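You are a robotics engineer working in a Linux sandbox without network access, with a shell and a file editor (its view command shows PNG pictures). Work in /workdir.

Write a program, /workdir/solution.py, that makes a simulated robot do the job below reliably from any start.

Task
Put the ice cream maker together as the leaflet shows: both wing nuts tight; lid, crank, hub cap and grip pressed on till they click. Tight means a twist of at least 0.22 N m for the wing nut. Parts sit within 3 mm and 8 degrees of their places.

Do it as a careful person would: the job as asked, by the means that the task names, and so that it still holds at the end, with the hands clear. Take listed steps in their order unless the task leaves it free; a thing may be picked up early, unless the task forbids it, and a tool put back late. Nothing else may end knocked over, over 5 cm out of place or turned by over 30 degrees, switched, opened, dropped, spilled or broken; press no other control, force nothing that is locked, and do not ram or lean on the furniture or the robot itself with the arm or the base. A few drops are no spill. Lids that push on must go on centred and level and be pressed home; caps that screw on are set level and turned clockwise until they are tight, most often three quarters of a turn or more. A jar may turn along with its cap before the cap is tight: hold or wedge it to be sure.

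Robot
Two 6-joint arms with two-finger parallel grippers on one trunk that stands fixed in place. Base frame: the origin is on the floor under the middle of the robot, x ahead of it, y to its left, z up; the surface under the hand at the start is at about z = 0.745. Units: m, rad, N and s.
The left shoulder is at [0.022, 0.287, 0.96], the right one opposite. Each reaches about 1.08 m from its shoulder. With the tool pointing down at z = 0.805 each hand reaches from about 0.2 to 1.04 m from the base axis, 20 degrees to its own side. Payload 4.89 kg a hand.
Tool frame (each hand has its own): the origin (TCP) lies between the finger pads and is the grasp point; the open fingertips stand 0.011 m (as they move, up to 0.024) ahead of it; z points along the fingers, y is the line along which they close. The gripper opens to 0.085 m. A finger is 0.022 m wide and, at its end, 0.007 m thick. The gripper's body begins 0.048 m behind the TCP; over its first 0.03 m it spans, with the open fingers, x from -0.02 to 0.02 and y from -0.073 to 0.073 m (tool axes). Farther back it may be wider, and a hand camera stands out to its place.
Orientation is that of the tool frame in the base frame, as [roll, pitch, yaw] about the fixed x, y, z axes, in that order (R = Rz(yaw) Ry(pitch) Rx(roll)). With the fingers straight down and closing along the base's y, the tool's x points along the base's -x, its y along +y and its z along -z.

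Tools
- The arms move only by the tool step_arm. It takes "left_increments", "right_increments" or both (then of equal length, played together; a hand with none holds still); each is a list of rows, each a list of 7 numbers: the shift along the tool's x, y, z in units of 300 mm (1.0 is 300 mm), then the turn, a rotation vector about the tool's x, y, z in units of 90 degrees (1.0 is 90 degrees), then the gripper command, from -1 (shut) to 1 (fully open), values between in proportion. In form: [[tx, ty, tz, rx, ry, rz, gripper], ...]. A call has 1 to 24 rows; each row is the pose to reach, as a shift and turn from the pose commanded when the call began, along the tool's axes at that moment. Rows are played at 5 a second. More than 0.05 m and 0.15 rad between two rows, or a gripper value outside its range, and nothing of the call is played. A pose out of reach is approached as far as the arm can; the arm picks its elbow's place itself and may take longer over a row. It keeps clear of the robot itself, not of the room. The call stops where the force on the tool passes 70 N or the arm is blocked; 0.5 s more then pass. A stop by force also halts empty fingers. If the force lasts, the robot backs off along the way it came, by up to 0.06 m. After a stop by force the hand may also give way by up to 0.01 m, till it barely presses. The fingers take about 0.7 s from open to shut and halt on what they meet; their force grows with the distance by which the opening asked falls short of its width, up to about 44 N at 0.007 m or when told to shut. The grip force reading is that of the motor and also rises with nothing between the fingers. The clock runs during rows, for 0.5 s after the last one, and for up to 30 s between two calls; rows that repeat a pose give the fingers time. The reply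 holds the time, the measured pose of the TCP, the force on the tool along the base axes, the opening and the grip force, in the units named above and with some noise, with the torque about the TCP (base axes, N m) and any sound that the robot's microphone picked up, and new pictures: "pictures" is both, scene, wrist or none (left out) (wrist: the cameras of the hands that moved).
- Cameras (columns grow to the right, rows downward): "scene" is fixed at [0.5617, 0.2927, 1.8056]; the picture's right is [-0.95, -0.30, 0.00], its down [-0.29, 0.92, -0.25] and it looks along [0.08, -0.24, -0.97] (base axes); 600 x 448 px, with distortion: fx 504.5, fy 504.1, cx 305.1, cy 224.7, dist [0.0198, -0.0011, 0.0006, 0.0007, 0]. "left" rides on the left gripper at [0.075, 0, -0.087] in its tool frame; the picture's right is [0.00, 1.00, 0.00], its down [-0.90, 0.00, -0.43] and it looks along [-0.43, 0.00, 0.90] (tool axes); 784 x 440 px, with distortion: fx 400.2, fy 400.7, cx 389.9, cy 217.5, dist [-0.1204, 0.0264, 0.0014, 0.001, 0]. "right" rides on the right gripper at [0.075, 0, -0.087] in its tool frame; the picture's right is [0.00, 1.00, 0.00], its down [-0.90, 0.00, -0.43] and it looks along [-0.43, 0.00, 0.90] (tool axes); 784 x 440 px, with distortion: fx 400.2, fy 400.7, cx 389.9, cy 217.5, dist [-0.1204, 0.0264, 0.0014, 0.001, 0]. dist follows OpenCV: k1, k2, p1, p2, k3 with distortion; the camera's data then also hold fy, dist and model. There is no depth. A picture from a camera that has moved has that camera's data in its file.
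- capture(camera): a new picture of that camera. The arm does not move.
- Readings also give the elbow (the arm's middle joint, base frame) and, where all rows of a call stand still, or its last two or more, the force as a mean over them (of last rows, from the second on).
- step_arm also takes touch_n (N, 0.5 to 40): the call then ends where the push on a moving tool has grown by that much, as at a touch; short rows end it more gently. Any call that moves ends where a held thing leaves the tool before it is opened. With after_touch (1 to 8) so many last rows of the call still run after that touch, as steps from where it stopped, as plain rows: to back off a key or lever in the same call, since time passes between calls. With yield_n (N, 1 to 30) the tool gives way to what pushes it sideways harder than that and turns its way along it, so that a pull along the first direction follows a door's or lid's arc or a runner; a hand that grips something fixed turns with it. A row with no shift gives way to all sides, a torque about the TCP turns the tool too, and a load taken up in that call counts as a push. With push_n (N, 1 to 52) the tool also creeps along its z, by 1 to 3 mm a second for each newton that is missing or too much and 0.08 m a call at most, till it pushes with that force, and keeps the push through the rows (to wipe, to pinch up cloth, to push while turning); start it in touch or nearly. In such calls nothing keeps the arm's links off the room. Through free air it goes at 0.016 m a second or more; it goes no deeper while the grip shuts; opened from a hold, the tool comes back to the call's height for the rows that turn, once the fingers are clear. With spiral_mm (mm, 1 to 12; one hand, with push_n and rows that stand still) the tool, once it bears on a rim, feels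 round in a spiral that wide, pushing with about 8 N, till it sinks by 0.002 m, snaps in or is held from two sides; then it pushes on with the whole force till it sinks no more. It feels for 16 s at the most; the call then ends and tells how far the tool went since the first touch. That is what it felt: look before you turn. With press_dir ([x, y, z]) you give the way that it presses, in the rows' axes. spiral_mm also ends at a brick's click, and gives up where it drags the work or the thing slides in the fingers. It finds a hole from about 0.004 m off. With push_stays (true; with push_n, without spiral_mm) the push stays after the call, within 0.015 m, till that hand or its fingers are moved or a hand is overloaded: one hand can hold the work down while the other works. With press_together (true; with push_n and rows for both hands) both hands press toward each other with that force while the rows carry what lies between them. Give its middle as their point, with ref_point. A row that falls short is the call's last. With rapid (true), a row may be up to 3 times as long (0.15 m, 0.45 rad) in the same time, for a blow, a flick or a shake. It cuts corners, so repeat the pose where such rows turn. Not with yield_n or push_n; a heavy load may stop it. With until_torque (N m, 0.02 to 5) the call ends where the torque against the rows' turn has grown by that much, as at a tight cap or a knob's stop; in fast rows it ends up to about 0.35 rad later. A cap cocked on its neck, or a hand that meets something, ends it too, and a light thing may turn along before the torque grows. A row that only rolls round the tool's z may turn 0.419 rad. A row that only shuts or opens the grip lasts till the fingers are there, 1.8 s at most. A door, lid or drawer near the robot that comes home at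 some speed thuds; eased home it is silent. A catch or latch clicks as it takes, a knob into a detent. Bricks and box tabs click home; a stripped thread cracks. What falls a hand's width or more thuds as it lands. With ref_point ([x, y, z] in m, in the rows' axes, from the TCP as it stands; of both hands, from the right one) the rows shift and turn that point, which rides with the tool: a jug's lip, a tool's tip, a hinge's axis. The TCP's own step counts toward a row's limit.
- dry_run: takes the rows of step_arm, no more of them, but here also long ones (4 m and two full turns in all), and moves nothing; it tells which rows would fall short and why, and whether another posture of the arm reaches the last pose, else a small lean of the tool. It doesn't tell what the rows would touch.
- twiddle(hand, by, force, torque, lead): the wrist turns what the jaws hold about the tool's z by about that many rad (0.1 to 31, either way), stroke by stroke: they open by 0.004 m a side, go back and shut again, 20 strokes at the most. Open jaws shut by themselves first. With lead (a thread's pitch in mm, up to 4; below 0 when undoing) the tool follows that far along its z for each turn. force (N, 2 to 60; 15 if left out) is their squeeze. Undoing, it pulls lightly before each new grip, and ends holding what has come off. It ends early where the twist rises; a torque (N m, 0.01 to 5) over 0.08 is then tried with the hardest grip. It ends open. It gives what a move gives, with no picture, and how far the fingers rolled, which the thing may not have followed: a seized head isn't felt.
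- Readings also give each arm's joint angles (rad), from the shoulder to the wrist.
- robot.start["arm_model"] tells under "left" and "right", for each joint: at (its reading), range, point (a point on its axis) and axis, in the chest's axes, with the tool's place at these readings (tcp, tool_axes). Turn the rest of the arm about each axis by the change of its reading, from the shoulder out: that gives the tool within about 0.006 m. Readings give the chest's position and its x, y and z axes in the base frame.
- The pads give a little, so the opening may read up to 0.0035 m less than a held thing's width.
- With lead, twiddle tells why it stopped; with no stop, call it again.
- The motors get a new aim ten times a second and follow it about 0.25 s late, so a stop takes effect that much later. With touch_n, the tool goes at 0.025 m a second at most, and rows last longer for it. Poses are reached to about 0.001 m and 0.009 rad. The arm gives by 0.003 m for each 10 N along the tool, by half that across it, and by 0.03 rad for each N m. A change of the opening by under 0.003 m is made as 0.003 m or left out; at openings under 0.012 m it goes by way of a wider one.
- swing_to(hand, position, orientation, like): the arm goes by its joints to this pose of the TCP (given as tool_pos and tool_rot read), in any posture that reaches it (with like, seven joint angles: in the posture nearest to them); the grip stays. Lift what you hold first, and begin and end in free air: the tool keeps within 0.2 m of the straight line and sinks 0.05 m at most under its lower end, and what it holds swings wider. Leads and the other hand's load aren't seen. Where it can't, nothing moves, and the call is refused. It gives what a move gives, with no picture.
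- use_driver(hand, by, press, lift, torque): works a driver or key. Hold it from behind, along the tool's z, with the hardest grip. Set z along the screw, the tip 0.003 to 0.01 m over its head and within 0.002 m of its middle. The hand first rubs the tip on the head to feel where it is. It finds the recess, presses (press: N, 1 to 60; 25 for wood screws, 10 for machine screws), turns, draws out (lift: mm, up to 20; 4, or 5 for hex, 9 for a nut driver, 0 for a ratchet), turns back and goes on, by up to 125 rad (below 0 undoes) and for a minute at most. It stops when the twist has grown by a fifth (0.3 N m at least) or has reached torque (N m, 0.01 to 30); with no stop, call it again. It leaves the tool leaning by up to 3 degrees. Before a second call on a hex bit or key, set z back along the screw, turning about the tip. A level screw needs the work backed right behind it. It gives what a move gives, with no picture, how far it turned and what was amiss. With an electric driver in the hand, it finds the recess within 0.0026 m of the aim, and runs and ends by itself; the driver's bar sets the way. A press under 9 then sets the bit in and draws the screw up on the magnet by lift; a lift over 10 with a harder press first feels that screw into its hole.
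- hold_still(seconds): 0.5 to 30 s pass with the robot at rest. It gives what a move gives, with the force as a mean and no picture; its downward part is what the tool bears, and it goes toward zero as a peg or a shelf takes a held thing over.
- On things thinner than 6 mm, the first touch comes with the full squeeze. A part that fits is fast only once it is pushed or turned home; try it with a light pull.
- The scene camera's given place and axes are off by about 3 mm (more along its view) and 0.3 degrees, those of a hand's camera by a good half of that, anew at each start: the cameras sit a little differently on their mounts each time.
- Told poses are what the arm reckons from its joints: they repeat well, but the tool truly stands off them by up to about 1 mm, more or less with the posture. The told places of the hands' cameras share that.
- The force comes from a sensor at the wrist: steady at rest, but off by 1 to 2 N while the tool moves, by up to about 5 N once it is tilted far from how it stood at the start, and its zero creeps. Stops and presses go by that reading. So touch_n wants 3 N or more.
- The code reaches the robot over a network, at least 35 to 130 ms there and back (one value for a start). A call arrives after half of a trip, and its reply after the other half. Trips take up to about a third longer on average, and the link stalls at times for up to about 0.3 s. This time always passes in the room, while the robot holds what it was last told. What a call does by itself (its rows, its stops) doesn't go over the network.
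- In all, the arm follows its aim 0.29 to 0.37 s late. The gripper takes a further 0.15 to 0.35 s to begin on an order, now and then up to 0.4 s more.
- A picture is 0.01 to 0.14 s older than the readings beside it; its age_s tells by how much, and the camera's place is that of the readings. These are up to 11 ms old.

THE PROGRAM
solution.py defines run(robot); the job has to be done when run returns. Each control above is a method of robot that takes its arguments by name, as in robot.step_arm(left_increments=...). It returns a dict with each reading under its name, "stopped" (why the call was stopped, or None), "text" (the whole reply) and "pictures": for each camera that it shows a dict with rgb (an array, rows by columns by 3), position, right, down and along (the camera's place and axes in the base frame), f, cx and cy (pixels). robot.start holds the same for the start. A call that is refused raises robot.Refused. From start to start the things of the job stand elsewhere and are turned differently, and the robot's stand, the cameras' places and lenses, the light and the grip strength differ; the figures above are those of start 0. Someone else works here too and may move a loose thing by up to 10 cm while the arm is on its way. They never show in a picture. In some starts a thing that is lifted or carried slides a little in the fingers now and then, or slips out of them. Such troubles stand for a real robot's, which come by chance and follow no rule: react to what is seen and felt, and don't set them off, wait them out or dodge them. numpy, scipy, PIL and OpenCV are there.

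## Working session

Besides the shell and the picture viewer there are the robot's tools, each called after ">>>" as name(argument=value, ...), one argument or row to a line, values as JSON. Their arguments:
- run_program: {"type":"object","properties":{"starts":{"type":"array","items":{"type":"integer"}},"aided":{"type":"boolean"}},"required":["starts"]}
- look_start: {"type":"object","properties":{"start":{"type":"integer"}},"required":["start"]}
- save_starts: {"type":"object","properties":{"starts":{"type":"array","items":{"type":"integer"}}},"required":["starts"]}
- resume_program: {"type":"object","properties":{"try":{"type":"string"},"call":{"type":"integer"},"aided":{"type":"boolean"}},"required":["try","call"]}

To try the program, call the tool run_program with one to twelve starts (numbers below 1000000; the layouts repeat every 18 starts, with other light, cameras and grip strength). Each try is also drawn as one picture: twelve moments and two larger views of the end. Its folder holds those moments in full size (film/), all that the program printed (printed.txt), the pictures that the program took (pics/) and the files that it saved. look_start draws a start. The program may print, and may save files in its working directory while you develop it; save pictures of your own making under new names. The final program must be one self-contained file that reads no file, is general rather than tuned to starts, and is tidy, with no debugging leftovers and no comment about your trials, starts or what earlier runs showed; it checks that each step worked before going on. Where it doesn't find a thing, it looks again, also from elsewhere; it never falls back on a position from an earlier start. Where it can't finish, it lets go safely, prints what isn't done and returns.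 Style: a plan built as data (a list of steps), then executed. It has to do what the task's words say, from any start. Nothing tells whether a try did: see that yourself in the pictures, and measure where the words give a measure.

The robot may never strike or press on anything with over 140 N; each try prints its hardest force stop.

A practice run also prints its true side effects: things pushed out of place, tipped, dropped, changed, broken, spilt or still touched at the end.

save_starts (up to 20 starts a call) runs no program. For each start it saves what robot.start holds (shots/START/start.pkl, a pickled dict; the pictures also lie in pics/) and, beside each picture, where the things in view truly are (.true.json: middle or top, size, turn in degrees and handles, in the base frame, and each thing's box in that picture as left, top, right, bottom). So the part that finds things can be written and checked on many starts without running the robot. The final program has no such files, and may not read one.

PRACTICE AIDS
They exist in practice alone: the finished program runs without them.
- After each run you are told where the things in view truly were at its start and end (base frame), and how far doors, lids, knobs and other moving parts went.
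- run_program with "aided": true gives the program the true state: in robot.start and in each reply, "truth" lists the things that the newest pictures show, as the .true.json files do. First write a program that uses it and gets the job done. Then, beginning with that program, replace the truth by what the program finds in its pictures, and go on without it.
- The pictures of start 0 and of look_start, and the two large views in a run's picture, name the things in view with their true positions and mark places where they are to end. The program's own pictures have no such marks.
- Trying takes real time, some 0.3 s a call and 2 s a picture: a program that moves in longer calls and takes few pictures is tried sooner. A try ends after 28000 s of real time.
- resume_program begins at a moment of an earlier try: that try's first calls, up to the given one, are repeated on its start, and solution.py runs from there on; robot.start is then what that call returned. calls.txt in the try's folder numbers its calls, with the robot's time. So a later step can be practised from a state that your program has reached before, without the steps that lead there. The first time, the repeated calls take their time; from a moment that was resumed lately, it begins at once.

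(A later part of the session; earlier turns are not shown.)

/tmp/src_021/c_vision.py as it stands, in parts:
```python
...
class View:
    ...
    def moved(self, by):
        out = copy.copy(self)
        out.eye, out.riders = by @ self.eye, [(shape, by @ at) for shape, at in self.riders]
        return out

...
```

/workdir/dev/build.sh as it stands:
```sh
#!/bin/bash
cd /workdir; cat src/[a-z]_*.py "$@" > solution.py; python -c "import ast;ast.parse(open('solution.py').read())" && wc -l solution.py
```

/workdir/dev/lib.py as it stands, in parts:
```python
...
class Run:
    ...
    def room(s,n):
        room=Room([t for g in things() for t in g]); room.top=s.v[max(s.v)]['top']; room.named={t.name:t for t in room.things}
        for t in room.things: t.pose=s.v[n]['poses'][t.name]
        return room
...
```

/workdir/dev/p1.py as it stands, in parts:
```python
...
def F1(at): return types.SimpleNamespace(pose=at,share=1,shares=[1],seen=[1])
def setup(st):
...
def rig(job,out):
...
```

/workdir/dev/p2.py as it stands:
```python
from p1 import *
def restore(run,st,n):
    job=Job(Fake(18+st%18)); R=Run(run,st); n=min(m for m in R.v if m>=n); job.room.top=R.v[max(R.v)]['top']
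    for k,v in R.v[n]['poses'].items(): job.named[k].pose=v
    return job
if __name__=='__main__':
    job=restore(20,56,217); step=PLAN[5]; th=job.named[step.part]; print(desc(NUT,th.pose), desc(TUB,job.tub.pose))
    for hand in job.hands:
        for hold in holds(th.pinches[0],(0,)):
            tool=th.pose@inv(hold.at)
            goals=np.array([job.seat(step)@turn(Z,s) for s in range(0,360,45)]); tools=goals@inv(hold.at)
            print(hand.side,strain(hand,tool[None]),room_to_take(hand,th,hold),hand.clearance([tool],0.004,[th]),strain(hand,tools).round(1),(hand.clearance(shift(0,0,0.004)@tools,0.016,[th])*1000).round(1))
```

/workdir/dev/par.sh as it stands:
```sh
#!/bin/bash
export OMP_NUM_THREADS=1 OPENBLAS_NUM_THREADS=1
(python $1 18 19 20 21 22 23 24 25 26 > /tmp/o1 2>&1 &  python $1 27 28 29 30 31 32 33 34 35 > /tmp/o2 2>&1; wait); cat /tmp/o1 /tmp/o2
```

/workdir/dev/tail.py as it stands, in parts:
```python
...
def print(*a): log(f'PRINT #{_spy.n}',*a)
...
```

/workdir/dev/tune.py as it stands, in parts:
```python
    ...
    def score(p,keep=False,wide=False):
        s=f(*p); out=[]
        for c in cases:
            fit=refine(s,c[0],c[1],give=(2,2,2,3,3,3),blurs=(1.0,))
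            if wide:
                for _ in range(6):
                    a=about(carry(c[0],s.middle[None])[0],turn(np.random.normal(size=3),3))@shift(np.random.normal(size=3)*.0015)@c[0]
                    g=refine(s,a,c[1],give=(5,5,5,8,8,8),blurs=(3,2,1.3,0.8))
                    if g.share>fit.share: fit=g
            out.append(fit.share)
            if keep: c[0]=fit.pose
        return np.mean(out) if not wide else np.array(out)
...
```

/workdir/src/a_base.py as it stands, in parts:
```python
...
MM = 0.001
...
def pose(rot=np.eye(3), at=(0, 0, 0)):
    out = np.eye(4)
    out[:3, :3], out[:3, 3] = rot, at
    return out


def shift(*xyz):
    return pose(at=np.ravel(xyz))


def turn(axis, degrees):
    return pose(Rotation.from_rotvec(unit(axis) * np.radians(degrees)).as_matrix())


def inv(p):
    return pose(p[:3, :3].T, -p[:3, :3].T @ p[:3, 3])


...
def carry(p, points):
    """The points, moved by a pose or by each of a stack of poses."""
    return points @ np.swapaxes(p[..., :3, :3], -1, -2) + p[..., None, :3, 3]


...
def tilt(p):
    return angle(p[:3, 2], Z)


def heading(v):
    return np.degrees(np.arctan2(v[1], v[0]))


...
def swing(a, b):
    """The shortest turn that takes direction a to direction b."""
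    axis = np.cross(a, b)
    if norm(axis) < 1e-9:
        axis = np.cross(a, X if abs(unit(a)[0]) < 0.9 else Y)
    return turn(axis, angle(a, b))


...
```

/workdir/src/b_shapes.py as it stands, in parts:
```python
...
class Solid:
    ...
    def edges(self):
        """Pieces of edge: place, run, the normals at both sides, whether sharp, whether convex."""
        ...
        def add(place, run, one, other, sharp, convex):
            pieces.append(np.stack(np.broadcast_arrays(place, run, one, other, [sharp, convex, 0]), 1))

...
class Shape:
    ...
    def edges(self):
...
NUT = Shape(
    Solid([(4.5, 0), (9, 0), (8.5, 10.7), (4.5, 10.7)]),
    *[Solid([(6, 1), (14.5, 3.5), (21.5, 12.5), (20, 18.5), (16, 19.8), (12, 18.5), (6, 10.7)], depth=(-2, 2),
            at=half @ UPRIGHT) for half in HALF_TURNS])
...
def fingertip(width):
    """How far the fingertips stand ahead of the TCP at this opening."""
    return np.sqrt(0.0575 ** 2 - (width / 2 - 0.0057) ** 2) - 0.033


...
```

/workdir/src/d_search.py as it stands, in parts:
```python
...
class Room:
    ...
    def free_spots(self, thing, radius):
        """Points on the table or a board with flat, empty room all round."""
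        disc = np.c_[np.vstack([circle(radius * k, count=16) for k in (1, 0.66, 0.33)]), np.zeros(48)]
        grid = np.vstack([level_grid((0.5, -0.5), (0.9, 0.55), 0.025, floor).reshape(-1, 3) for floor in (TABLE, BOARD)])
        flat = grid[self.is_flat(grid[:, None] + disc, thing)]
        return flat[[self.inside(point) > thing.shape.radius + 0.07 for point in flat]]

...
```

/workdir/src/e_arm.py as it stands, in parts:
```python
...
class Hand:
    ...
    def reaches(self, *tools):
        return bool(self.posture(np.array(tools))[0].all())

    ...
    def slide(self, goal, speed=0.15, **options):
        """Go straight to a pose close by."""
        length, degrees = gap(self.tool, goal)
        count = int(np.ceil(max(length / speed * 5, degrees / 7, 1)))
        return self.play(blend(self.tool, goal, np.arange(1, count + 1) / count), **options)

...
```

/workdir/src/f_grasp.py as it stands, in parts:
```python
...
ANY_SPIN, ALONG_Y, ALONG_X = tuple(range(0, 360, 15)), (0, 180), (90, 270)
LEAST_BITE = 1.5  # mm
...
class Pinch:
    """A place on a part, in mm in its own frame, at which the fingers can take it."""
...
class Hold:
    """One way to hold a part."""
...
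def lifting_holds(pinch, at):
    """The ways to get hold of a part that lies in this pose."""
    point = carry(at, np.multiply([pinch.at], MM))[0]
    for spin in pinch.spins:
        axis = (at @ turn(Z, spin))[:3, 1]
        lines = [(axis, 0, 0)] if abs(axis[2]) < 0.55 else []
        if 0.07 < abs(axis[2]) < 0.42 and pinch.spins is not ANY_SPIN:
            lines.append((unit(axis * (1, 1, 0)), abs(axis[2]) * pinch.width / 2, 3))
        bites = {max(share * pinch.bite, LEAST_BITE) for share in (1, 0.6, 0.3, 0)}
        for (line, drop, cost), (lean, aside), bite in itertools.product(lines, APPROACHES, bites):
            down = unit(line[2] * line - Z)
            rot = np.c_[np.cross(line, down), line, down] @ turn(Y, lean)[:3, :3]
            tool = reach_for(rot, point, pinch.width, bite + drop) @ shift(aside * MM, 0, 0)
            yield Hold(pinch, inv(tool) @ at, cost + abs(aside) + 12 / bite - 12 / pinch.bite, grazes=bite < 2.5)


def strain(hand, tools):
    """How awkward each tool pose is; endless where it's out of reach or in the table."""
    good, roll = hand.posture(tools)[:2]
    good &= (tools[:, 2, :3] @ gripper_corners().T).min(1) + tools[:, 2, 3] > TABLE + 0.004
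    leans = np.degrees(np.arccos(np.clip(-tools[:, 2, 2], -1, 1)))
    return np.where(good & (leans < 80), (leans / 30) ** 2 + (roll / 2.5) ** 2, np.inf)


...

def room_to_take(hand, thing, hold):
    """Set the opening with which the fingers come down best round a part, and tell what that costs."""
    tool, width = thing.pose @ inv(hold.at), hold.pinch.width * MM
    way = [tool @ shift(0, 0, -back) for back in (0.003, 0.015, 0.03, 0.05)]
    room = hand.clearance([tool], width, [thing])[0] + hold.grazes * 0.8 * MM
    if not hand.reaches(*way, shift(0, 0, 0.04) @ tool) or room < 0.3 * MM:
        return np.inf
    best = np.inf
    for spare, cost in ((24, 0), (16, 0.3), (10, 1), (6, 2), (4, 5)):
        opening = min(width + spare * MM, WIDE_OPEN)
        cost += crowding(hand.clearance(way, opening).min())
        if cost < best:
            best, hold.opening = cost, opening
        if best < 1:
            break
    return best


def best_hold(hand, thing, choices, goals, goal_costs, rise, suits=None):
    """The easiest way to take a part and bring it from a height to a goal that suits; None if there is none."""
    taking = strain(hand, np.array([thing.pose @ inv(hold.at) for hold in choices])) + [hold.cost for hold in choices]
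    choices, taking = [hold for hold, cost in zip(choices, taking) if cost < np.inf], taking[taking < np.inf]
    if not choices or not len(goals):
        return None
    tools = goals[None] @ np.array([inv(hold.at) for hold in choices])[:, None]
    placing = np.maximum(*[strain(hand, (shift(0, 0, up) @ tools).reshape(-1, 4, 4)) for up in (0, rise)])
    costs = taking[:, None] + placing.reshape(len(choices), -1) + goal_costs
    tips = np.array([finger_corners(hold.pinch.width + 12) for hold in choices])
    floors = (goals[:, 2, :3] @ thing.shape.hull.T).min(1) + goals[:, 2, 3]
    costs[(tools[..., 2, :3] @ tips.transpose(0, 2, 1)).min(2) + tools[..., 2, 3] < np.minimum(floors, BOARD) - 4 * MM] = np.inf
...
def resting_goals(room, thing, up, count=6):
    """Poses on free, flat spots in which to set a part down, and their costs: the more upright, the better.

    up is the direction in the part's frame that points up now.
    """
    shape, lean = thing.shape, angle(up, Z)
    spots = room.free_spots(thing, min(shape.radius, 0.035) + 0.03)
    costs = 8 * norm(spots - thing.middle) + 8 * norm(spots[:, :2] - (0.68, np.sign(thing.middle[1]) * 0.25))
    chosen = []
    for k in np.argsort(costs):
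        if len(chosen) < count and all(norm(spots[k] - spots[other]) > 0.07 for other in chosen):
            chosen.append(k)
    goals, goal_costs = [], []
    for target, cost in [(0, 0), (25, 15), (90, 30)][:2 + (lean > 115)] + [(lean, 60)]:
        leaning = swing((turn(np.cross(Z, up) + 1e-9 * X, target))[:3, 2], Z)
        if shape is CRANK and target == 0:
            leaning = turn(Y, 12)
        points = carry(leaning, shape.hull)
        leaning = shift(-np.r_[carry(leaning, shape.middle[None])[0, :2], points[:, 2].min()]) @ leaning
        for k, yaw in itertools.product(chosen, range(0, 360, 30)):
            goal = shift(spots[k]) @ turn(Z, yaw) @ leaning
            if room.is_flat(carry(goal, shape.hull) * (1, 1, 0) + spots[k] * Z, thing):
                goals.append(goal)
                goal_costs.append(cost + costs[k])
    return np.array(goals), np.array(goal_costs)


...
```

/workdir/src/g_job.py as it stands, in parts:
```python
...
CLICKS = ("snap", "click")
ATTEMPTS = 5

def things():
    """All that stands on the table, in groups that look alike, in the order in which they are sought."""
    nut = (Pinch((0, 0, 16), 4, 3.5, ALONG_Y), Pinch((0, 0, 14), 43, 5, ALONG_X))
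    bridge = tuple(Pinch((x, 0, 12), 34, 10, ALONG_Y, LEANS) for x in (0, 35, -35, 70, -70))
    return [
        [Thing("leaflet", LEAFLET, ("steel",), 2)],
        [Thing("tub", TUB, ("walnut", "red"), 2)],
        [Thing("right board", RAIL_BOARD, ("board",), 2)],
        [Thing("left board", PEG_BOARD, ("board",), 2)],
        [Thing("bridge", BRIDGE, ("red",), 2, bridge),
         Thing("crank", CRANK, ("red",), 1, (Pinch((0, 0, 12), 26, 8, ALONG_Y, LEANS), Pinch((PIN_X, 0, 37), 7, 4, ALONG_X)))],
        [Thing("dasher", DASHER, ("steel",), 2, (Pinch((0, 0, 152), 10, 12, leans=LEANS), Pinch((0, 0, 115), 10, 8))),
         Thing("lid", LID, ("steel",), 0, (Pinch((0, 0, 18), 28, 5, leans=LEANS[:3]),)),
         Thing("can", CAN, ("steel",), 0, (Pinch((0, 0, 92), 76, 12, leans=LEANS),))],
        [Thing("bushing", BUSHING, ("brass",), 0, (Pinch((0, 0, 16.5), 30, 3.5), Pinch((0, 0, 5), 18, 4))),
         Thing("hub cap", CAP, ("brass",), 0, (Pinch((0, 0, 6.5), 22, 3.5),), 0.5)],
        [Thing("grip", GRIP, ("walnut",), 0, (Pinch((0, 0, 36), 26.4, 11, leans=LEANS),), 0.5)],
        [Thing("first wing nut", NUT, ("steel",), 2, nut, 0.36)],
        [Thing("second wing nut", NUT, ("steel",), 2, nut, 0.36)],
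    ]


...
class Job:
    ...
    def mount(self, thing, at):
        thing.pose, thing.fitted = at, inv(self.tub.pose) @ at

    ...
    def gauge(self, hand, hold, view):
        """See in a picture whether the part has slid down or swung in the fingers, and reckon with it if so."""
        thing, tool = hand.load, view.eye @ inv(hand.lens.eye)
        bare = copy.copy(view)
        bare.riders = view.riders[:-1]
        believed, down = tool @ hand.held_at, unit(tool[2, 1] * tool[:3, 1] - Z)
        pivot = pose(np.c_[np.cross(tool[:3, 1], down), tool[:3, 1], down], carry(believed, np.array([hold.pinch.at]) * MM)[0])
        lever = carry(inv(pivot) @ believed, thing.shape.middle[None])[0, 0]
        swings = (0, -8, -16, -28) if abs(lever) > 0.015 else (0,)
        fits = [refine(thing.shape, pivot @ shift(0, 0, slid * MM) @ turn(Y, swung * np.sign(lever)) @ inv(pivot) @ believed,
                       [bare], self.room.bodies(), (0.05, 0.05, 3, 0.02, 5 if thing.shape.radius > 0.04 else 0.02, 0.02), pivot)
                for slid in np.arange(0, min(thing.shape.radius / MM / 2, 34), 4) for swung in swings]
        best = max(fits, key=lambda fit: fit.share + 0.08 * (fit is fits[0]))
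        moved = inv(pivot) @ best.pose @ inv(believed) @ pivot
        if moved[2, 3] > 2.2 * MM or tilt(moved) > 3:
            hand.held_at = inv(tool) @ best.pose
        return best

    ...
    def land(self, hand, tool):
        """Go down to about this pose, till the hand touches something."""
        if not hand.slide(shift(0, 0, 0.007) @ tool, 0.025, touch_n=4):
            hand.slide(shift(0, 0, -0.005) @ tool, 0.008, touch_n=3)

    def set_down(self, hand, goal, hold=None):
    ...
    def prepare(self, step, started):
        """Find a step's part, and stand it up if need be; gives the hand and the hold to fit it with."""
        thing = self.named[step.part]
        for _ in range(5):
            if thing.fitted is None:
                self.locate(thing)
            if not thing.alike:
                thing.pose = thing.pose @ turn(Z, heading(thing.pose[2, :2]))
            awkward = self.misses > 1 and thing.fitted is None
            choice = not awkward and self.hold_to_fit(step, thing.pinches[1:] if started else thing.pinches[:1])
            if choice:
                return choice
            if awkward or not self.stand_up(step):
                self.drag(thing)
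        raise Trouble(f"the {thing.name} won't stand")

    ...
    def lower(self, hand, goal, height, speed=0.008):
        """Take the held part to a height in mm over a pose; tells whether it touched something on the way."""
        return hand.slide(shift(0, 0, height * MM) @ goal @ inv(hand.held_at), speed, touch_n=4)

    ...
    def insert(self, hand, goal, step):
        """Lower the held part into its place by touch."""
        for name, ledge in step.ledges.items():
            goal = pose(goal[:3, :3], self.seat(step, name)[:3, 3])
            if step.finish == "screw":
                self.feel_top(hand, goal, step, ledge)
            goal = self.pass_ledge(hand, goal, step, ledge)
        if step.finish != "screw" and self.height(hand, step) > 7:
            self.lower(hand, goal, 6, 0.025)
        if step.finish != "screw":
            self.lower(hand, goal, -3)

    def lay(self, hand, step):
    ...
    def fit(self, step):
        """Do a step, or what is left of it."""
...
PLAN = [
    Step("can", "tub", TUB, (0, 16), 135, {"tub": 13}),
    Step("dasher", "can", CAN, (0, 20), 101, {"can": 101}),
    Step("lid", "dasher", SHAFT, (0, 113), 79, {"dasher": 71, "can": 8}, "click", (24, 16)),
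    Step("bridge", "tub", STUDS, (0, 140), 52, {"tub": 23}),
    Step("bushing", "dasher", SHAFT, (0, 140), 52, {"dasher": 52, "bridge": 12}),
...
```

```bash
cd /workdir && python - <<'EOF'
def sub(f,a,b):
    s=open(f).read(); assert s.count(a)==1,(f,a,s.count(a)); open(f,'w').write(s.replace(a,b))
G='src/g_job.py'; F='src/f_grasp.py'
sub(G,'''        if moved[2, 3] > 2.2 * MM or tilt(moved) > 3:
''','''        if best.share > max(thing.plain, 0.42) and best.seen[0] > 0.3 and (moved[2, 3] > 2.2 * MM or tilt(moved) > 3):
''')
sub(G,'''        if not hand.slide(shift(0, 0, 0.007) @ tool, 0.025, touch_n=4):
            hand.slide(shift(0, 0, -0.005) @ tool, 0.008, touch_n=3)
''','''        for height, speed, newtons in ((0.007, 0.025, 4), (-0.005, 0.008, 3), (-0.04, 0.012, 3)):
            if hand.slide(shift(0, 0, height) @ tool, speed, touch_n=newtons):
                break
''')
sub(G,'''            self.lower(hand, goal, -3)
''','''            self.lower(hand, goal, -15)
''')
sub(G,'nut = (Pinch((0, 0, 16), 4, 3.5, ALONG_Y), Pinch((0, 0, 14), 43, 5, ALONG_X))',
      'nut = (Pinch((0, 0, 6.5), 17.8, 3.5, ALONG_Y), Pinch((0, 0, 13), 43, 4, ALONG_X))')
sub(G,'ATTEMPTS = 5','ATTEMPTS = 10')
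sub(F,'''            yield Hold(pinch, inv(tool) @ at, cost + abs(aside) + 12 / bite - 12 / pinch.bite, grazes=bite < 2.5)
''','''            grazes = bite < 2.5
            awkward = cost + abs(aside) + grazes * abs(lean) / 2
            yield Hold(pinch, inv(tool) @ at, awkward + 12 / bite - 12 / pinch.bite, grazes=grazes)
''')
sub(F,'''def room_to_take(hand, thing, hold):
''','''def grips_well(shape, hold):
    """Whether the pads, as they close, meet the part at the hold's width and well inside their edges."""
    x, y, z = carry(hold.at, shape.skin).T / MM
    inside = np.minimum(11 - np.abs(x), fingertip(hold.pinch.width * MM) / MM - z)
    met, well = y[inside > -1], y[inside > LEAST_BITE]
    return len(well) > 0 and np.ptp(met) < hold.pinch.width + 2.5 and np.ptp(well) > max(np.ptp(met), hold.pinch.width) - 2.5


def room_to_take(hand, thing, hold):
''')
sub(F,'''    if not hand.reaches(*way, shift(0, 0, 0.04) @ tool) or room < 0.3 * MM:
''','''    if not hand.reaches(*way, shift(0, 0, 0.04) @ tool) or room < 0.3 * MM or not grips_well(thing.shape, hold):
''')
sub(F,'''    taking = strain(hand, np.array([thing.pose @ inv(hold.at) for hold in choices])) + [hold.cost for hold in choices]
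''','''    taking = strain(hand, np.reshape([thing.pose @ inv(hold.at) for hold in choices], (-1, 4, 4)))
    taking += [hold.cost for hold in choices]
''')
sub(F,'''    for target, cost in [(0, 0), (25, 15), (90, 30)][:2 + (lean > 115)] + [(lean, 60)]:
        leaning = swing((turn(np.cross(Z, up) + 1e-9 * X, target))[:3, 2], Z)
''','''    halfway = [(129 if shape is NUT else 90, 30)] if lean > 115 else []
    axis = X if thing.alike and lean > 165 else np.cross(Z, up) + 1e-9 * X
    for target, cost in [(0, 0), (25, 15), *halfway, (lean, 60)]:
        leaning = swing(turn(axis, target)[:3, 2], Z)
''')
EOF
cat > dev/p6.py <<'EOF'
"""the plan for a nut in each way it can lie"""
from p2 import *
import lib
lib.refine=lambda shape,at,*a,**k: F1(at)
def lying(t):
    R={90:turn(Y,19)@turn(X,90),129:turn(X,129),180:turn(X,179.5),40:turn(Y,40),21:turn(Y,21)}[t]
    return R
rng=np.random.default_rng(int(sys.argv[1]))
for t in (90,129,180,40,21):
  for rep in range(3):
    job=restore(22,94,241); step=PLAN[5]; th=job.named[step.part]
    for s in PLAN[:5]: job.mount(job.named[s.part],job.named[s.part].pose)
    spots=job.room.free_spots(th,0.03); sp=spots[rng.integers(len(spots))]
    R=turn(Z,rng.uniform(0,360))@lying(t); th.pose=shift(sp-(0,0,carry(R,NUT.hull)[:,2].min()))@R
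    out=[]; rig(job,out); t0=time.time()
    try: job.fit(step)
    except Trouble as e: out.append('!!'+str(e))
    print(t,sp.round(2),f'{time.time()-t0:.0f}s',*out)
EOF
cd dev; export OMP_NUM_THREADS=1; (python p6.py 1 > /tmp/a1 2>&1 & python p6.py 2 > /tmp/a2 2>&1; wait); cat /tmp/a1 /tmp/a2 | cut -c1-250
```

```text
90 [ 0.83 -0.2   0.76] 2s rnut(90>25 L0>65 o10 c29) . .
90 [0.8  0.2  0.76] 3s lnut(90>25 L0>65 o24 c27) . .
90 [0.73 0.35 0.76] 2s lnut(90>0 L20>70 o24 c24) .
129 [0.7  0.4  0.76] 3s lnut(129>25 L60>44 o24 c23) lnut(25>0 L10>15 o24 c1) .
129 [ 0.73 -0.4   0.76] 2s rnut(129>25 L60>44 o16 c23) rnut(25>0 L10>15 o24 c1) .
129 [0.75 0.35 0.76] 2s lnut(129>25 L60>44 o24 c23) . .
180 [ 0.83 -0.1   0.74] 7s rnut(180>180 L20>20 o24 c63) rnut(180>129 L40>11 o24 c33) rnut(129>25 L50>54 o24 c23) . .
180 [ 0.75 -0.48  0.74] 3s rnut(180>129 L40>12 o24 c34) rnut(129>25 L40>64 o24 c26) . .
180 [0.73 0.35 0.76] 3s lnut(180>129 L40>12 o24 c33) lnut(129>25 L50>54 o24 c23) . .
40 [ 0.78 -0.32  0.76] 1s rnut(40>0 L30>10 o24 c2) .
40 [ 0.88 -0.07  0.74] 3s rnut(40>25 L50>65 o24 c28) .
40 [ 0.78 -0.2   0.76] 1s rnut(40>0 L30>10 o24 c2) .
21 [0.78 0.38 0.76] 2s .
21 [0.7  0.13 0.74] 3s . .
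21 [ 0.75 -0.1   0.74] 3s . .
90 [0.78 0.35 0.76] 2s lnut(90>0 L20>70 o24 c24) .
90 [ 0.68 -0.4   0.76] 3s rnut(90>25 L0>65 o24 c27) . .
90 [ 0.75 -0.2   0.76] 4s rnut(90>25 L0>65 o10 c28) rnut(25>0 L13>14 o24 c2) .
129 [ 0.85 -0.1   0.74] 5s rnut(129>129 L10>10 o24 c34) rnut(129>25 L60>44 o24 c23) . .
129 [0.88 0.4  0.76] 4s lnut(129>129 L0>0 o24 c32) lnut(129>25 L40>64 o24 c26) . .
129 [0.88 0.1  0.74] 5s lnut(129>129 L0>0 o24 c34) lnut(129>25 L50>54 o24 c23) lnut(25>0 L10>15 o24 c2) .
180 [0.7  0.13 0.74] 4s lnut(180>129 L20>72 o24 c56) lnut(129>25 L60>44 o24 c23) lnut(25>0 L10>15 o24 c1) .
180 [0.85 0.28 0.76] 3s lnut(180>129 L40>12 o24 c33) lnut(129>25 L50>54 o24 c23) . .
180 [0.7  0.33 0.76] 3s lnut(180>129 L40>12 o24 c33) lnut(129>25 L50>54 o24 c23) . .
40 [ 0.78 -0.22  0.76] 1s rnut(40>0 L30>10 o24 c2) .
40 [0.78 0.13 0.74] 4s rnut(40>40 L60>60 o6 c76) lnut(40>0 L20>20 o24 c3) .
40 [0.68 0.28 0.76] 2s lnut(40>0 L30>10 o24 c3) .
21 [ 0.78 -0.27  0.76] 1s .
21 [ 0.8  -0.27  0.76] 1s .
21 [0.88 0.23 0.76] 2s . .
```

```bash
cd /workdir && sed -i 's|grazes \* abs(lean) / 2|grazes * abs(lean)|' src/f_grasp.py && python - <<'EOF'
def sub(f,a,b):
    s=open(f).read(); assert s.count(a)==1,(f,a,s.count(a)); open(f,'w').write(s.replace(a,b))
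sub('src/g_job.py','''        for _ in range(5):
            if thing.fitted is None:''','''        for _ in range(6):
            if thing.fitted is None:''')
EOF
dev/par.sh dev/p1.py > /tmp/p1.txt; cut -c1-320 /tmp/p1.txt
```

```text
0 12s t=571 . . . . . . . rcra(92>12 L60>34 o24 c9) . . . .
1 11s t=549 . . . . . . . . . . .
2 17s t=624 . . . . . . . . rcra(90>12 L60>32 o24 c8) . rcap(89>25 L40>24 o24 c21) . . .
3 14s t=590 . . . . . . . lcra(90>12 L60>33 o24 c8) . . rgri(87>0 L42>47 o24 c8) .
4 15s t=624 . . . . . . lnut(90>25 L0>65 o24 c32) . . . . rgri(87>0 L20>67 o24 c9) .
5 10s t=554 . . . . . . . . . . .
6 17s t=606 . . . . . lnut(129>129 L10>10 o24 c33) lnut(129>25 L60>44 o24 c24) . . . . . rgri(112>0 L60>52 o24 c9) .
7 23s t=654 . . . . lbus(179>179 L0>0 o24 c61) lbus(179>90 L40>49 o24 c35) lbus(90>0 L40>50 o24 c5) . . . rnut(37>0 L22>15 o24 c2) . rcra(90>12 L60>32 o24 c8) . . . .
8 16s t=642 . . . . . . . rcra(95>12 L60>36 o24 c7) . lcap(179>90 L60>29 o24 c38) rcap(90>25 L40>25 o24 c18) . . .
9 18s t=696 . ldas(99>99 L30>30 o24 c66) ldas(99>0 L33>70 o24 c9) . . lbri(19>25 L20>21 o24 c29) lbri(25>0 L25>1 o24 c4) . . . . . lcra(93>12 L60>35 o24 c8) . . . rgri(86>0 L33>56 o24 c8) .
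10 10s t=540 . . . . . . . . . rgri(88>0 L40>48 o24 c7) .
11 17s t=656 . . . rbri(13>0 L20>22 o24 c19) . . . lnut(0>0 L10>10 o24 c7) . lcra(90>12 L60>32 o24 c8) . . . .
12 12s t=563 . . . . . . . . . . .
13 14s t=617 . . . . . rnut(43>0 L23>61 o24 c7) . drag[-12.   0.] rnut(90>25 L0>65 o10 c32) rnut(25>0 L13>14 o24 c1) . . . . .
14 14s t=608 . . . . . . rnut(128>25 L50>53 o24 c24) rnut(25>0 L10>15 o24 c1) . rcra(90>12 L60>32 o24 c8) . . . .
15 13s t=595 . . . . . . . . rcra(91>12 L60>33 o24 c7) . . rgri(84>0 L33>54 o24 c7) .
16 15s t=657 . . . . lbus(61>0 L13>60 o24 c8) . . . rnut(39>0 L30>9 o24 c3) . lcra(92>12 L60>34 o24 c8) . . . .
17 12s t=566 . . . . . rnut(21>0 L31>50 o24 c8) . . . . . .
```

```bash
cd /workdir/dev && cat > p7.py <<'EOF'
from p1 import *
def stats(shape,hold):
    x, y, z = carry(hold.at, shape.skin).T / MM
    inside = np.minimum(11 - np.abs(x), fingertip(hold.pinch.width * MM) / MM - z)
    met, well = y[inside > -1], y[inside > LEAST_BITE]
    return round(np.ptp(met),1) if len(met) else 0, round(np.ptp(well),1) if len(well) else 0
for st,name,k in ((20,'crank',1),(27,'bridge',0),(27,'bridge',4),(20,'hub cap',0)):
    job=setup(st); th=job.named[name]; p=th.pinches[k]; print(name,p,tilt(th.pose))
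    if not th.alike: th.pose = th.pose @ turn(Z, heading(th.pose[2, :2]))
    seen=set()
    for h in lifting_holds(p,th.pose):
        key=(round(180-tilt(th.pose@inv(h.at))),round(h.cost,1),*stats(th.shape,h),bool(grips_well(th.shape,h)))
        if key not in seen and h.cost<3.5 and key[0] in range(15,75): seen.add(key)
    print([tuple(map(float,k)) for k in sorted(seen)][:40])
EOF
python p7.py
```

```text
crank Pinch(at=(66, 0, 37), width=7, bite=4, spins=(90, 270), leans=(0,)) 89.55707420450926
[(20.0, 3.0, 7.0, 7.0, 1.0), (20.0, 3.0, 84.0, 7.0, 0.0), (21.0, 0.0, 6.9, 6.9, 1.0), (21.0, 0.0, 89.1, 6.9, 0.0), (30.0, 3.0, 7.0, 7.0, 1.0), (30.0, 3.0, 77.3, 7.0, 0.0), (31.0, 0.0, 6.9, 6.9, 1.0), (31.0, 0.0, 86.7, 6.9, 0.0), (40.0, 0.0, 73.4, 6.9, 0.0), (40.0, 0.0, 82.2, 6.9, 0.0), (40.0, 3.0, 7.0, 7.0, 1.0), (40.0, 3.0, 13.6, 7.0, 0.0), (50.0, 0.0, 73.4, 6.9, 0.0), (50.0, 0.0, 82.2, 74.8, 0.0), (50.0, 3.0, 7.0, 7.0, 1.0), (50.0, 3.0, 13.6, 7.0, 0.0), (60.0, 0.0, 6.9, 6.9, 1.0), (60.0, 0.0, 86.7, 83.2, 0.0), (60.0, 3.0, 7.0, 7.0, 1.0), (60.0, 3.0, 77.3, 14.8, 0.0), (70.0, 0.0, 6.9, 6.9, 1.0), (70.0, 0.0, 89.1, 86.7, 0.0), (70.0, 3.0, 7.0, 7.0, 1.0), (70.0, 3.0, 84.0, 77.3, 0.0)]
bridge Pinch(at=(0, 0, 12), width=34, bite=10, spins=(0, 180), leans=(0, 15, -15, 30, -30)) 18.75782504779573
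[(19.0, 0.0, 34.0, 34.0, 1.0), (19.0, 0.8, 34.0, 34.0, 1.0), (19.0, 2.8, 34.0, 34.0, 1.0), (20.0, 3.0, 36.1, 36.1, 1.0), (21.0, 0.0, 34.0, 34.0, 1.0), (21.0, 0.8, 34.0, 34.0, 1.0), (21.0, 2.8, 34.0, 34.0, 1.0), (27.0, 0.0, 34.0, 34.0, 1.0), (27.0, 0.8, 34.0, 34.0, 1.0), (27.0, 2.8, 34.0, 34.0, 1.0), (30.0, 3.0, 36.1, 36.1, 1.0), (35.0, 0.0, 34.0, 34.0, 1.0), (35.0, 0.8, 34.0, 34.0, 1.0), (35.0, 2.8, 34.0, 34.0, 1.0), (40.0, 3.0, 36.1, 36.1, 1.0), (43.0, 0.0, 34.0, 34.0, 1.0), (43.0, 0.8, 34.0, 34.0, 1.0), (43.0, 2.8, 34.0, 22.5, 0.0), (50.0, 3.0, 36.1, 36.1, 1.0), (53.0, 0.0, 34.0, 34.0, 1.0), (53.0, 0.8, 34.0, 34.0, 1.0), (53.0, 2.8, 34.0, 22.5, 0.0), (60.0, 3.0, 36.1, 36.1, 1.0), (62.0, 0.0, 34.0, 34.0, 1.0), (62.0, 0.8, 34.0, 34.0, 1.0), (62.0, 2.8, 34.0, 34.0, 1.0), (70.0, 3.0, 36.1, 36.1, 1.0), (71.0, 0.0, 34.0, 34.0, 1.0), (71.0, 0.8, 34.0, 34.0, 1.0), (71.0, 2.8, 34.0, 34.0, 1.0)]
bridge Pinch(at=(-70, 0, 12), width=34, bite=10, spins=(0, 180), leans=(0, 15, -15, 30, -30)) 18.75782504779573
[(19.0, 0.0, 34.0, 34.0, 1.0), (19.0, 0.8, 34.0, 34.0, 1.0), (19.0, 2.8, 34.0, 34.0, 1.0), (20.0, 3.0, 36.1, 36.1, 1.0), (21.0, 0.0, 34.0, 34.0, 1.0), (21.0, 0.8, 34.0, 34.0, 1.0), (21.0, 2.8, 34.0, 34.0, 1.0), (27.0, 0.0, 34.0, 34.0, 1.0), (27.0, 0.8, 34.0, 34.0, 1.0), (27.0, 2.8, 34.0, 34.0, 1.0), (30.0, 3.0, 36.1, 36.1, 1.0), (35.0, 0.0, 34.0, 34.0, 1.0), (35.0, 0.8, 34.0, 34.0, 1.0), (35.0, 2.8, 34.0, 0.0, 0.0), (35.0, 2.8, 34.0, 34.0, 1.0), (40.0, 3.0, 36.1, 36.1, 1.0), (43.0, 0.0, 34.0, 34.0, 1.0), (43.0, 0.8, 34.0, 34.0, 1.0), (43.0, 2.8, 34.0, 34.0, 1.0), (50.0, 3.0, 36.1, 36.1, 1.0), (53.0, 0.0, 34.0, 34.0, 1.0), (53.0, 0.8, 34.0, 34.0, 1.0), (53.0, 2.8, 34.0, 34.0, 1.0), (60.0, 3.0, 36.1, 36.1, 1.0), (62.0, 0.0, 34.0, 34.0, 1.0), (62.0, 0.8, 34.0, 34.0, 1.0), (62.0, 2.8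, 34.0, 0.0, 0.0), (62.0, 2.8, 34.0, 34.0, 1.0), (70.0, 3.0, 36.1, 36.1, 1.0), (71.0, 0.0, 34.0, 34.0, 1.0), (71.0, 0.8, 34.0, 34.0, 1.0), (71.0, 2.8, 34.0, 34.0, 1.0)]
hub cap Pinch(at=(0, 0, 6.5), width=22, bite=3.5, spins=(0, 15, 30, 45, 60, 75, 90, 105, 120, 135, 150, 165, 180, 195, 210, 225, 240, 255, 270, 285, 300, 315, 330, 345), leans=(0,)) 89.03010471633426
[(15.0, 0.0, 22.0, 22.0, 1.0), (15.0, 2.3, 22.0, 22.0, 1.0), (18.0, 0.0, 22.0, 22.0, 1.0), (20.0, 0.0, 22.0, 22.0, 1.0), (25.0, 0.0, 22.0, 22.0, 1.0), (30.0, 0.0, 22.0, 22.0, 1.0), (30.0, 2.3, 22.0, 22.0, 1.0), (31.0, 0.0, 22.0, 22.0, 1.0), (33.0, 0.0, 22.0, 22.0, 1.0), (36.0, 0.0, 22.0, 22.0, 1.0), (40.0, 0.0, 22.0, 22.0, 1.0), (41.0, 0.0, 22.0, 22.0, 1.0), (42.0, 0.0, 22.0, 22.0, 1.0), (48.0, 0.0, 22.0, 22.0, 1.0), (50.0, 0.0, 22.0, 22.0, 1.0), (52.0, 0.0, 22.0, 22.0, 1.0), (56.0, 0.0, 22.0, 22.0, 1.0), (60.0, 0.0, 22.0, 22.0, 1.0), (61.0, 0.0, 22.0, 22.0, 1.0), (64.0, 0.0, 22.0, 22.0, 1.0), (70.0, 0.0, 22.0, 22.0, 1.0), (71.0, 0.0, 22.0, 22.0, 1.0), (73.0, 0.0, 22.0, 22.0, 1.0)]
```

```bash
cd /workdir && python - <<'EOF'
def sub(f,a,b):
    s=open(f).read(); assert s.count(a)==1,(f,a,s.count(a)); open(f,'w').write(s.replace(a,b))
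sub('src/f_grasp.py','''    x, y, z = carry(hold.at, shape.skin).T / MM
    inside = np.minimum(11 - np.abs(x), fingertip(hold.pinch.width * MM) / MM - z)
    met, well = y[inside > -1], y[inside > LEAST_BITE]
    return len(well) > 0 and np.ptp(met) < hold.pinch.width + 2.5 and np.ptp(well) > max(np.ptp(met), hold.pinch.width) - 2.5
''','''    width, points = hold.pinch.width, carry(hold.at, shape.skin) / MM
    x, y, z = points[np.abs(points[:, 1]) < width / 2 + 12].T
    inside = np.minimum(11 - np.abs(x), fingertip(width * MM) / MM - z)
    met, well = y[inside > -1], y[inside > LEAST_BITE]
    return len(well) > 0 and np.ptp(met) < width + 2.5 and np.ptp(well) > max(np.ptp(met), width) - 2.5
''')
EOF
dev/par.sh dev/p1.py > /tmp/p1.txt; cut -c1-320 /tmp/p1.txt
```

```text
0 12s t=572 . . . . . . . rcra(92>12 L50>43 o24 c7) . . . .
1 11s t=549 . . . . . . . . . . .
2 14s t=616 . . . . . . . . rcra(90>12 L50>41 o24 c7) . rcap(89>25 L40>24 o24 c21) . . .
3 10s t=568 . . . . . . . rcra(90>12 L50>42 o24 c6) . . rgri(87>0 L42>47 o24 c8) .
4 13s t=624 . . . . . . lnut(90>25 L0>65 o24 c32) . . . . rgri(87>0 L20>67 o24 c9) .
5 9s t=554 . . . . . . . . . . .
6 15s t=606 . . . . . lnut(129>129 L10>10 o24 c33) lnut(129>25 L60>44 o24 c24) . . . . . rgri(112>0 L60>52 o24 c9) .
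7 21s t=652 . . . . lbus(179>179 L0>0 o24 c61) lbus(179>90 L40>49 o24 c35) lbus(90>0 L40>50 o24 c5) . . . rnut(37>0 L22>15 o24 c2) . rcra(90>12 L50>42 o24 c6) . . . .
8 15s t=653 . . . . . . . lcra(95>12 L51>46 o24 c6) . lcap(179>90 L60>29 o24 c38) rcap(90>25 L40>25 o24 c18) . . .
9 17s t=684 . ldas(99>99 L30>30 o24 c66) ldas(99>0 L33>70 o24 c9) . . lbri(19>25 L20>21 o24 c29) lbri(25>0 L25>1 o24 c4) . . . . . rcra(93>12 L50>44 o24 c7) . . . rgri(86>0 L33>56 o24 c8) .
10 10s t=540 . . . . . . . . . rgri(88>0 L40>48 o24 c7) .
11 14s t=640 . . . rbri(13>0 L20>22 o24 c19) . . . lnut(0>0 L10>10 o24 c7) . rcra(90>12 L50>42 o24 c6) . . . .
12 10s t=563 . . . . . . . . . . .
13 13s t=617 . . . . . rnut(43>0 L23>61 o24 c7) . drag[-12.   0.] rnut(90>25 L0>65 o10 c32) rnut(25>0 L13>14 o24 c1) . . . . .
14 13s t=608 . . . . . . rnut(128>25 L50>53 o24 c24) rnut(25>0 L10>15 o24 c1) . rcra(90>12 L50>41 o24 c6) . . . .
15 12s t=597 . . . . . . . . rcra(91>12 L50>42 o24 c7) . . rgri(84>0 L33>54 o24 c7) .
16 13s t=633 . . . . lbus(61>0 L13>60 o24 c8) . . . rnut(39>0 L30>9 o24 c3) . rcra(92>12 L50>43 o24 c7) . . . .
17 11s t=566 . . . . . rnut(21>0 L31>50 o24 c8) . . . . . .
```

```bash
cd /workdir && dev/build.sh dev/tail.py
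```

```text
2204 solution.py
```

>>> run_program(
  starts=[92,94,121,96,107,101,117],
  aided=true,
)

```text
start 92: the program ran to its end; ended at 1288 s after 644 calls; force stops 0; side effects: none; picture: runs/023_start92/film.png
truly, at the start (base frame, m): ice cream maker tub middle [0.767, 0.004, 0.826], turned -111.0 degrees; cream can middle [0.755, 0.349, 0.807], turned 38.0 degrees; dasher middle [0.815, 0.226, 0.841], turned 68.0 degrees; freezer bridge middle [0.845, -0.292, 0.769], turned -92.0 degrees; shaft bushing middle [0.694, 0.202, 0.765], turned -80.0 degrees; cream can lid middle [0.626, 0.359, 0.766], turned -47.0 degrees; wing nut middle [0.73, -0.164, 0.765], turned 167.0 degrees; wing nut middle [0.681, -0.185, 0.765], turned -104.0 degrees; freezer crank middle [0.594, -0.227, 0.762], turned -40.0 degrees; hub cap middle [0.691, -0.435, 0.758], turned -55.0 degrees; crank grip middle [0.662, -0.312, 0.768], turned 79.0 degrees; second ice cream maker parts board middle [0.745, -0.289, 0.759], turned -92.0 degrees; first ice cream maker parts board middle [0.77, 0.29, 0.756], turned -90.0 degrees
truly, at the end (base frame, m): ice cream maker tub middle [0.767, 0.004, 0.826], turned -111.0 degrees; cream can middle [0.768, 0.005, 0.813], turned 14.0 degrees; dasher middle [0.768, 0.005, 0.851], turned 68.0 degrees; freezer bridge middle [0.767, 0.004, 0.891], turned -111.0 degrees; shaft bushing middle [0.768, 0.005, 0.895], turned -96.0 degrees; cream can lid middle [0.768, 0.005, 0.87], turned -69.0 degrees; wing nut middle [0.734, -0.084, 0.907], turned 178.0 degrees; wing nut middle [0.801, 0.092, 0.907], turned 144.0 degrees; freezer crank middle [0.758, -0.025, 0.929], turned -108.0 degrees; hub cap middle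 [0.768, 0.005, 0.937], turned 20.0 degrees; crank grip middle [0.747, -0.057, 0.953], turned 85.0 degrees

start 94: the program ran to its end; ended at 1237 s after 647 calls; force stops 0; side effects: none; picture: runs/023_start94/film.png
truly, at the start (base frame, m): ice cream maker tub middle [0.773, 0.012, 0.826], turned -93.0 degrees; cream can middle [0.914, 0.266, 0.807], turned 19.0 degrees; dasher middle [0.651, 0.225, 0.841], turned -179.0 degrees; freezer bridge middle [0.87, -0.29, 0.769], turned -90.0 degrees; shaft bushing middle [0.828, 0.227, 0.765], turned -11.0 degrees; cream can lid middle [0.637, 0.43, 0.763], turned -179.0 degrees; wing nut middle [0.631, -0.255, 0.765], turned 60.0 degrees; wing nut middle [0.653, -0.138, 0.754], turned -168.0 degrees; freezer crank middle [0.69, -0.238, 0.777], turned -90.0 degrees; hub cap middle [0.811, -0.458, 0.754], turned -53.0 degrees; crank grip middle [0.818, -0.403, 0.768], turned -176.0 degrees; first ice cream maker parts board middle [0.778, 0.305, 0.756], turned -89.0 degrees; second ice cream maker parts board middle [0.77, -0.29, 0.759], turned -90.0 degrees
truly, at the end (base frame, m): ice cream maker tub middle [0.773, 0.013, 0.826], turned -93.0 degrees; cream can middle [0.774, 0.014, 0.813], turned -3.0 degrees; dasher middle [0.774, 0.014, 0.851], turned 89.0 degrees; freezer bridge middle [0.774, 0.013, 0.891], turned 87.0 degrees; shaft bushing middle [0.774, 0.013, 0.895], turned -29.0 degrees; cream can lid middle [0.774, 0.014, 0.87], turned 138.0 degrees; wing nut middle [0.779, 0.107, 0.907], turned 147.0 degrees; wing nut middle [0.768, -0.081, 0.907], turned 178.0 degrees; freezer crank middle [0.772, -0.018, 0.929], turned -93.0 degrees; hub cap middle [0.774, 0.014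, 0.937], turned 35.0 degrees; crank grip middle [0.771, -0.052, 0.953], turned -49.0 degrees

start 121: the program ran to its end; ended at 1301 s after 715 calls; force stops 0; side effects: none; picture: runs/023_start121/film.png
truly, at the start (base frame, m): ice cream maker tub middle [0.712, -0.012, 0.826], turned 175.0 degrees; cream can middle [0.714, 0.382, 0.807], turned 92.0 degrees; dasher middle [0.765, 0.162, 0.841], turned -178.0 degrees; freezer bridge middle [0.886, -0.302, 0.751], turned -90.0 degrees; shaft bushing middle [0.846, 0.23, 0.755], turned 144.0 degrees; cream can lid middle [0.581, 0.338, 0.767], turned -120.0 degrees; wing nut middle [0.65, -0.145, 0.759], turned -113.0 degrees; wing nut middle [0.561, -0.213, 0.754], turned -128.0 degrees; freezer crank middle [0.64, -0.238, 0.777], turned -90.0 degrees; hub cap middle [0.774, -0.4, 0.764], turned 102.0 degrees; crank grip middle [0.716, -0.338, 0.768], turned 107.0 degrees; second ice cream maker parts board middle [0.72, -0.29, 0.759], turned -90.0 degrees; first ice cream maker parts board middle [0.691, 0.278, 0.756], turned -84.0 degrees
truly, at the end (base frame, m): ice cream maker tub middle [0.71, -0.01, 0.826], turned 172.0 degrees; cream can middle [0.712, -0.009, 0.813], turned 60.0 degrees; dasher middle [0.712, -0.01, 0.851], turned 173.0 degrees; freezer bridge middle [0.711, -0.01, 0.891], turned -8.0 degrees; shaft bushing middle [0.712, -0.01, 0.895], turned 125.0 degrees; cream can lid middle [0.712, -0.009, 0.87], turned -135.0 degrees; wing nut middle [0.804, -0.023, 0.907], turned 15.0 degrees; wing nut middle [0.617, 0.002, 0.907], turned -173.0 degrees; freezer crank middle [0.681, -0.005, 0.929], turned 171.0 degrees; hub cap middle [0.712, -0.01, 0.937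], turned 128.0 degrees; crank grip middle [0.647, 0.0, 0.953], turned -170.0 degrees

start 96: the program ran to its end; ended at 1278 s after 674 calls; force stops 0; side effects: none; picture: runs/023_start96/film.png
truly, at the start (base frame, m): ice cream maker tub middle [0.654, -0.021, 0.826], turned -82.0 degrees; cream can middle [0.794, 0.407, 0.807], turned -18.0 degrees; dasher middle [0.604, 0.155, 0.841], turned 20.0 degrees; freezer bridge middle [0.854, -0.286, 0.765], turned 122.0 degrees; shaft bushing middle [0.657, 0.231, 0.765], turned -85.0 degrees; cream can lid middle [0.656, 0.325, 0.767], turned 75.0 degrees; wing nut middle [0.792, -0.124, 0.753], turned -169.0 degrees; wing nut middle [0.689, -0.247, 0.765], turned 65.0 degrees; freezer crank middle [0.64, -0.238, 0.777], turned -90.0 degrees; hub cap middle [0.748, -0.345, 0.764], turned -24.0 degrees; crank grip middle [0.775, -0.433, 0.763], turned -134.0 degrees; second ice cream maker parts board middle [0.72, -0.29, 0.759], turned -90.0 degrees; first ice cream maker parts board middle [0.713, 0.295, 0.756], turned -85.0 degrees
truly, at the end (base frame, m): ice cream maker tub middle [0.654, -0.021, 0.826], turned -84.0 degrees; cream can middle [0.654, -0.021, 0.813], turned -58.0 degrees; dasher middle [0.653, -0.022, 0.851], turned -83.0 degrees; freezer bridge middle [0.653, -0.022, 0.891], turned -84.0 degrees; shaft bushing middle [0.653, -0.022, 0.896], turned -99.0 degrees; cream can lid middle [0.654, -0.021, 0.87], turned 43.0 degrees; wing nut middle [0.664, -0.114, 0.907], turned -173.0 degrees; wing nut middle [0.643, 0.073, 0.907], turned 21.0 degrees; freezer crank middle [0.658, -0.054, 0.929], turned -82.0 degrees; hub cap middle [0.653, -0.022, 0.937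], turned -4.0 degrees; crank grip middle [0.662, -0.087, 0.953], turned -139.0 degrees

start 107: the program ran to its end; ended at 669 s after 350 calls; force stops 0; side effects: none; picture: runs/023_start107/film.png
truly, at the start (base frame, m): ice cream maker tub middle [0.767, 0.015, 0.826], turned -88.0 degrees; cream can middle [0.907, 0.334, 0.807], turned 98.0 degrees; dasher middle [0.778, 0.196, 0.841], turned -30.0 degrees; freezer bridge middle [0.851, -0.291, 0.769], turned -90.0 degrees; shaft bushing middle [0.67, 0.204, 0.765], turned 176.0 degrees; cream can lid middle [0.669, 0.359, 0.767], turned 50.0 degrees; wing nut middle [0.784, -0.143, 0.757], turned 121.0 degrees; wing nut middle [0.62, -0.216, 0.765], turned 53.0 degrees; freezer crank middle [0.671, -0.239, 0.777], turned -90.0 degrees; hub cap middle [0.934, -0.34, 0.754], turned 129.0 degrees; crank grip middle [0.755, -0.376, 0.768], turned 93.0 degrees; first ice cream maker parts board middle [0.778, 0.298, 0.756], turned -95.0 degrees; second ice cream maker parts board middle [0.751, -0.291, 0.759], turned -90.0 degrees
truly, at the end (base frame, m): ice cream maker tub middle [0.767, 0.015, 0.826], turned -88.0 degrees; cream can middle [0.768, 0.015, 0.813], turned 71.0 degrees; dasher middle [0.693, 0.017, 0.881], turned -92.0 degrees; freezer bridge middle [0.851, -0.291, 0.769], turned -90.0 degrees; shaft bushing middle [0.67, 0.204, 0.765], turned 176.0 degrees; cream can lid middle [0.669, 0.359, 0.767], turned 50.0 degrees; wing nut middle [0.784, -0.143, 0.757], turned 121.0 degrees; wing nut middle [0.62, -0.216, 0.765], turned 53.0 degrees; freezer crank middle [0.671, -0.239, 0.777], turned -90.0 degrees; hub cap middle [0.934, -0.34, 0.754], turned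 129.0 degrees; crank grip middle [0.755, -0.376, 0.768], turned 93.0 degrees

start 101: the program ran to its end; ended at 1977 s after 1028 calls; force stops 0; side effects: none; picture: runs/023_start101/film.png
truly, at the start (base frame, m): ice cream maker tub middle [0.768, 0.031, 0.826], turned -98.0 degrees; cream can middle [0.898, 0.399, 0.807], turned -53.0 degrees; dasher middle [0.907, 0.266, 0.841], turned -144.0 degrees; freezer bridge middle [0.928, -0.219, 0.757], turned -84.0 degrees; shaft bushing middle [0.656, 0.223, 0.755], turned -113.0 degrees; cream can lid middle [0.715, 0.439, 0.767], turned -126.0 degrees; wing nut middle [0.784, -0.259, 0.765], turned -131.0 degrees; wing nut middle [0.754, -0.211, 0.765], turned -178.0 degrees; freezer crank middle [0.625, -0.116, 0.763], turned -97.0 degrees; hub cap middle [0.626, -0.387, 0.754], turned -147.0 degrees; crank grip middle [0.695, -0.353, 0.768], turned -5.0 degrees
truly, at the end (base frame, m): ice cream maker tub middle [0.769, 0.031, 0.826], turned -99.0 degrees; cream can middle [0.77, 0.031, 0.813], turned -89.0 degrees; freezer bridge middle [0.769, 0.03, 0.891], turned 81.0 degrees; shaft bushing middle [0.769, 0.031, 0.895], turned -131.0 degrees; cream can lid middle [0.77, 0.031, 0.87], turned 179.0 degrees; wing nut middle [0.783, 0.124, 0.907], turned -25.0 degrees; wing nut middle [0.754, -0.062, 0.907], turned -174.0 degrees; freezer crank middle [0.765, -0.001, 0.929], turned -99.0 degrees; hub cap middle [0.77, 0.031, 0.939], turned -151.0 degrees; crank grip middle [0.76, -0.034, 0.953], turned -5.0 degrees
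truly, parts that move: brown carton right bottom flap turns from 90 (shut) to 0 (open) degrees: -0 at the start, -0 to -0 on the way, -0 at the end; brown carton back bottom flap turns from 90 (shut) to 0 (open) degrees: 0 at the start, 0 to 0 on the way, 0 at the end

start 117: the program ran to its end; ended at 1469 s after 749 calls; force stops 0; side effects: none; picture: runs/023_start117/film.png
truly, at the start (base frame, m): ice cream maker tub middle [0.74, 0.133, 0.826], turned 169.0 degrees; cream can middle [0.794, 0.467, 0.807], turned 33.0 degrees; dasher middle [1.042, 0.348, 0.764], turned -91.0 degrees; freezer bridge middle [0.926, -0.024, 0.756], turned 91.0 degrees; shaft bushing middle [0.753, 0.343, 0.765], turned 1.0 degrees; cream can lid middle [0.651, 0.496, 0.767], turned -166.0 degrees; wing nut middle [0.722, -0.009, 0.765], turned 3.0 degrees; wing nut middle [0.753, -0.129, 0.765], turned -93.0 degrees; freezer crank middle [0.632, -0.067, 0.763], turned -31.0 degrees; hub cap middle [0.745, -0.22, 0.764], turned 44.0 degrees; crank grip middle [0.854, -0.302, 0.758], turned -83.0 degrees; second ice cream maker parts board middle [0.77, -0.14, 0.759], turned -90.0 degrees; first ice cream maker parts board middle [0.769, 0.409, 0.756], turned -87.0 degrees
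truly, at the end (base frame, m): ice cream maker tub middle [0.74, 0.134, 0.826], turned 168.0 degrees; cream can middle [0.741, 0.133, 0.813], turned 14.0 degrees; freezer bridge middle [0.741, 0.134, 0.891], turned 168.0 degrees; shaft bushing middle [0.742, 0.133, 0.896], turned -8.0 degrees; cream can lid middle [0.741, 0.133, 0.87], turned 160.0 degrees; wing nut middle [0.832, 0.114, 0.907], turned 138.0 degrees; wing nut middle [0.648, 0.153, 0.907], turned -160.0 degrees; freezer crank middle [0.711, 0.139, 0.929], turned 169.0 degrees; hub cap middle [0.742, 0.133, 0.937], turned 62.0 degrees; crank grip middle [0.677, 0.145, 0.953], turned -4.0 degrees; first ice cream maker parts board middle [0.769, 0.409, 0.756], turned -87.0 degrees
```

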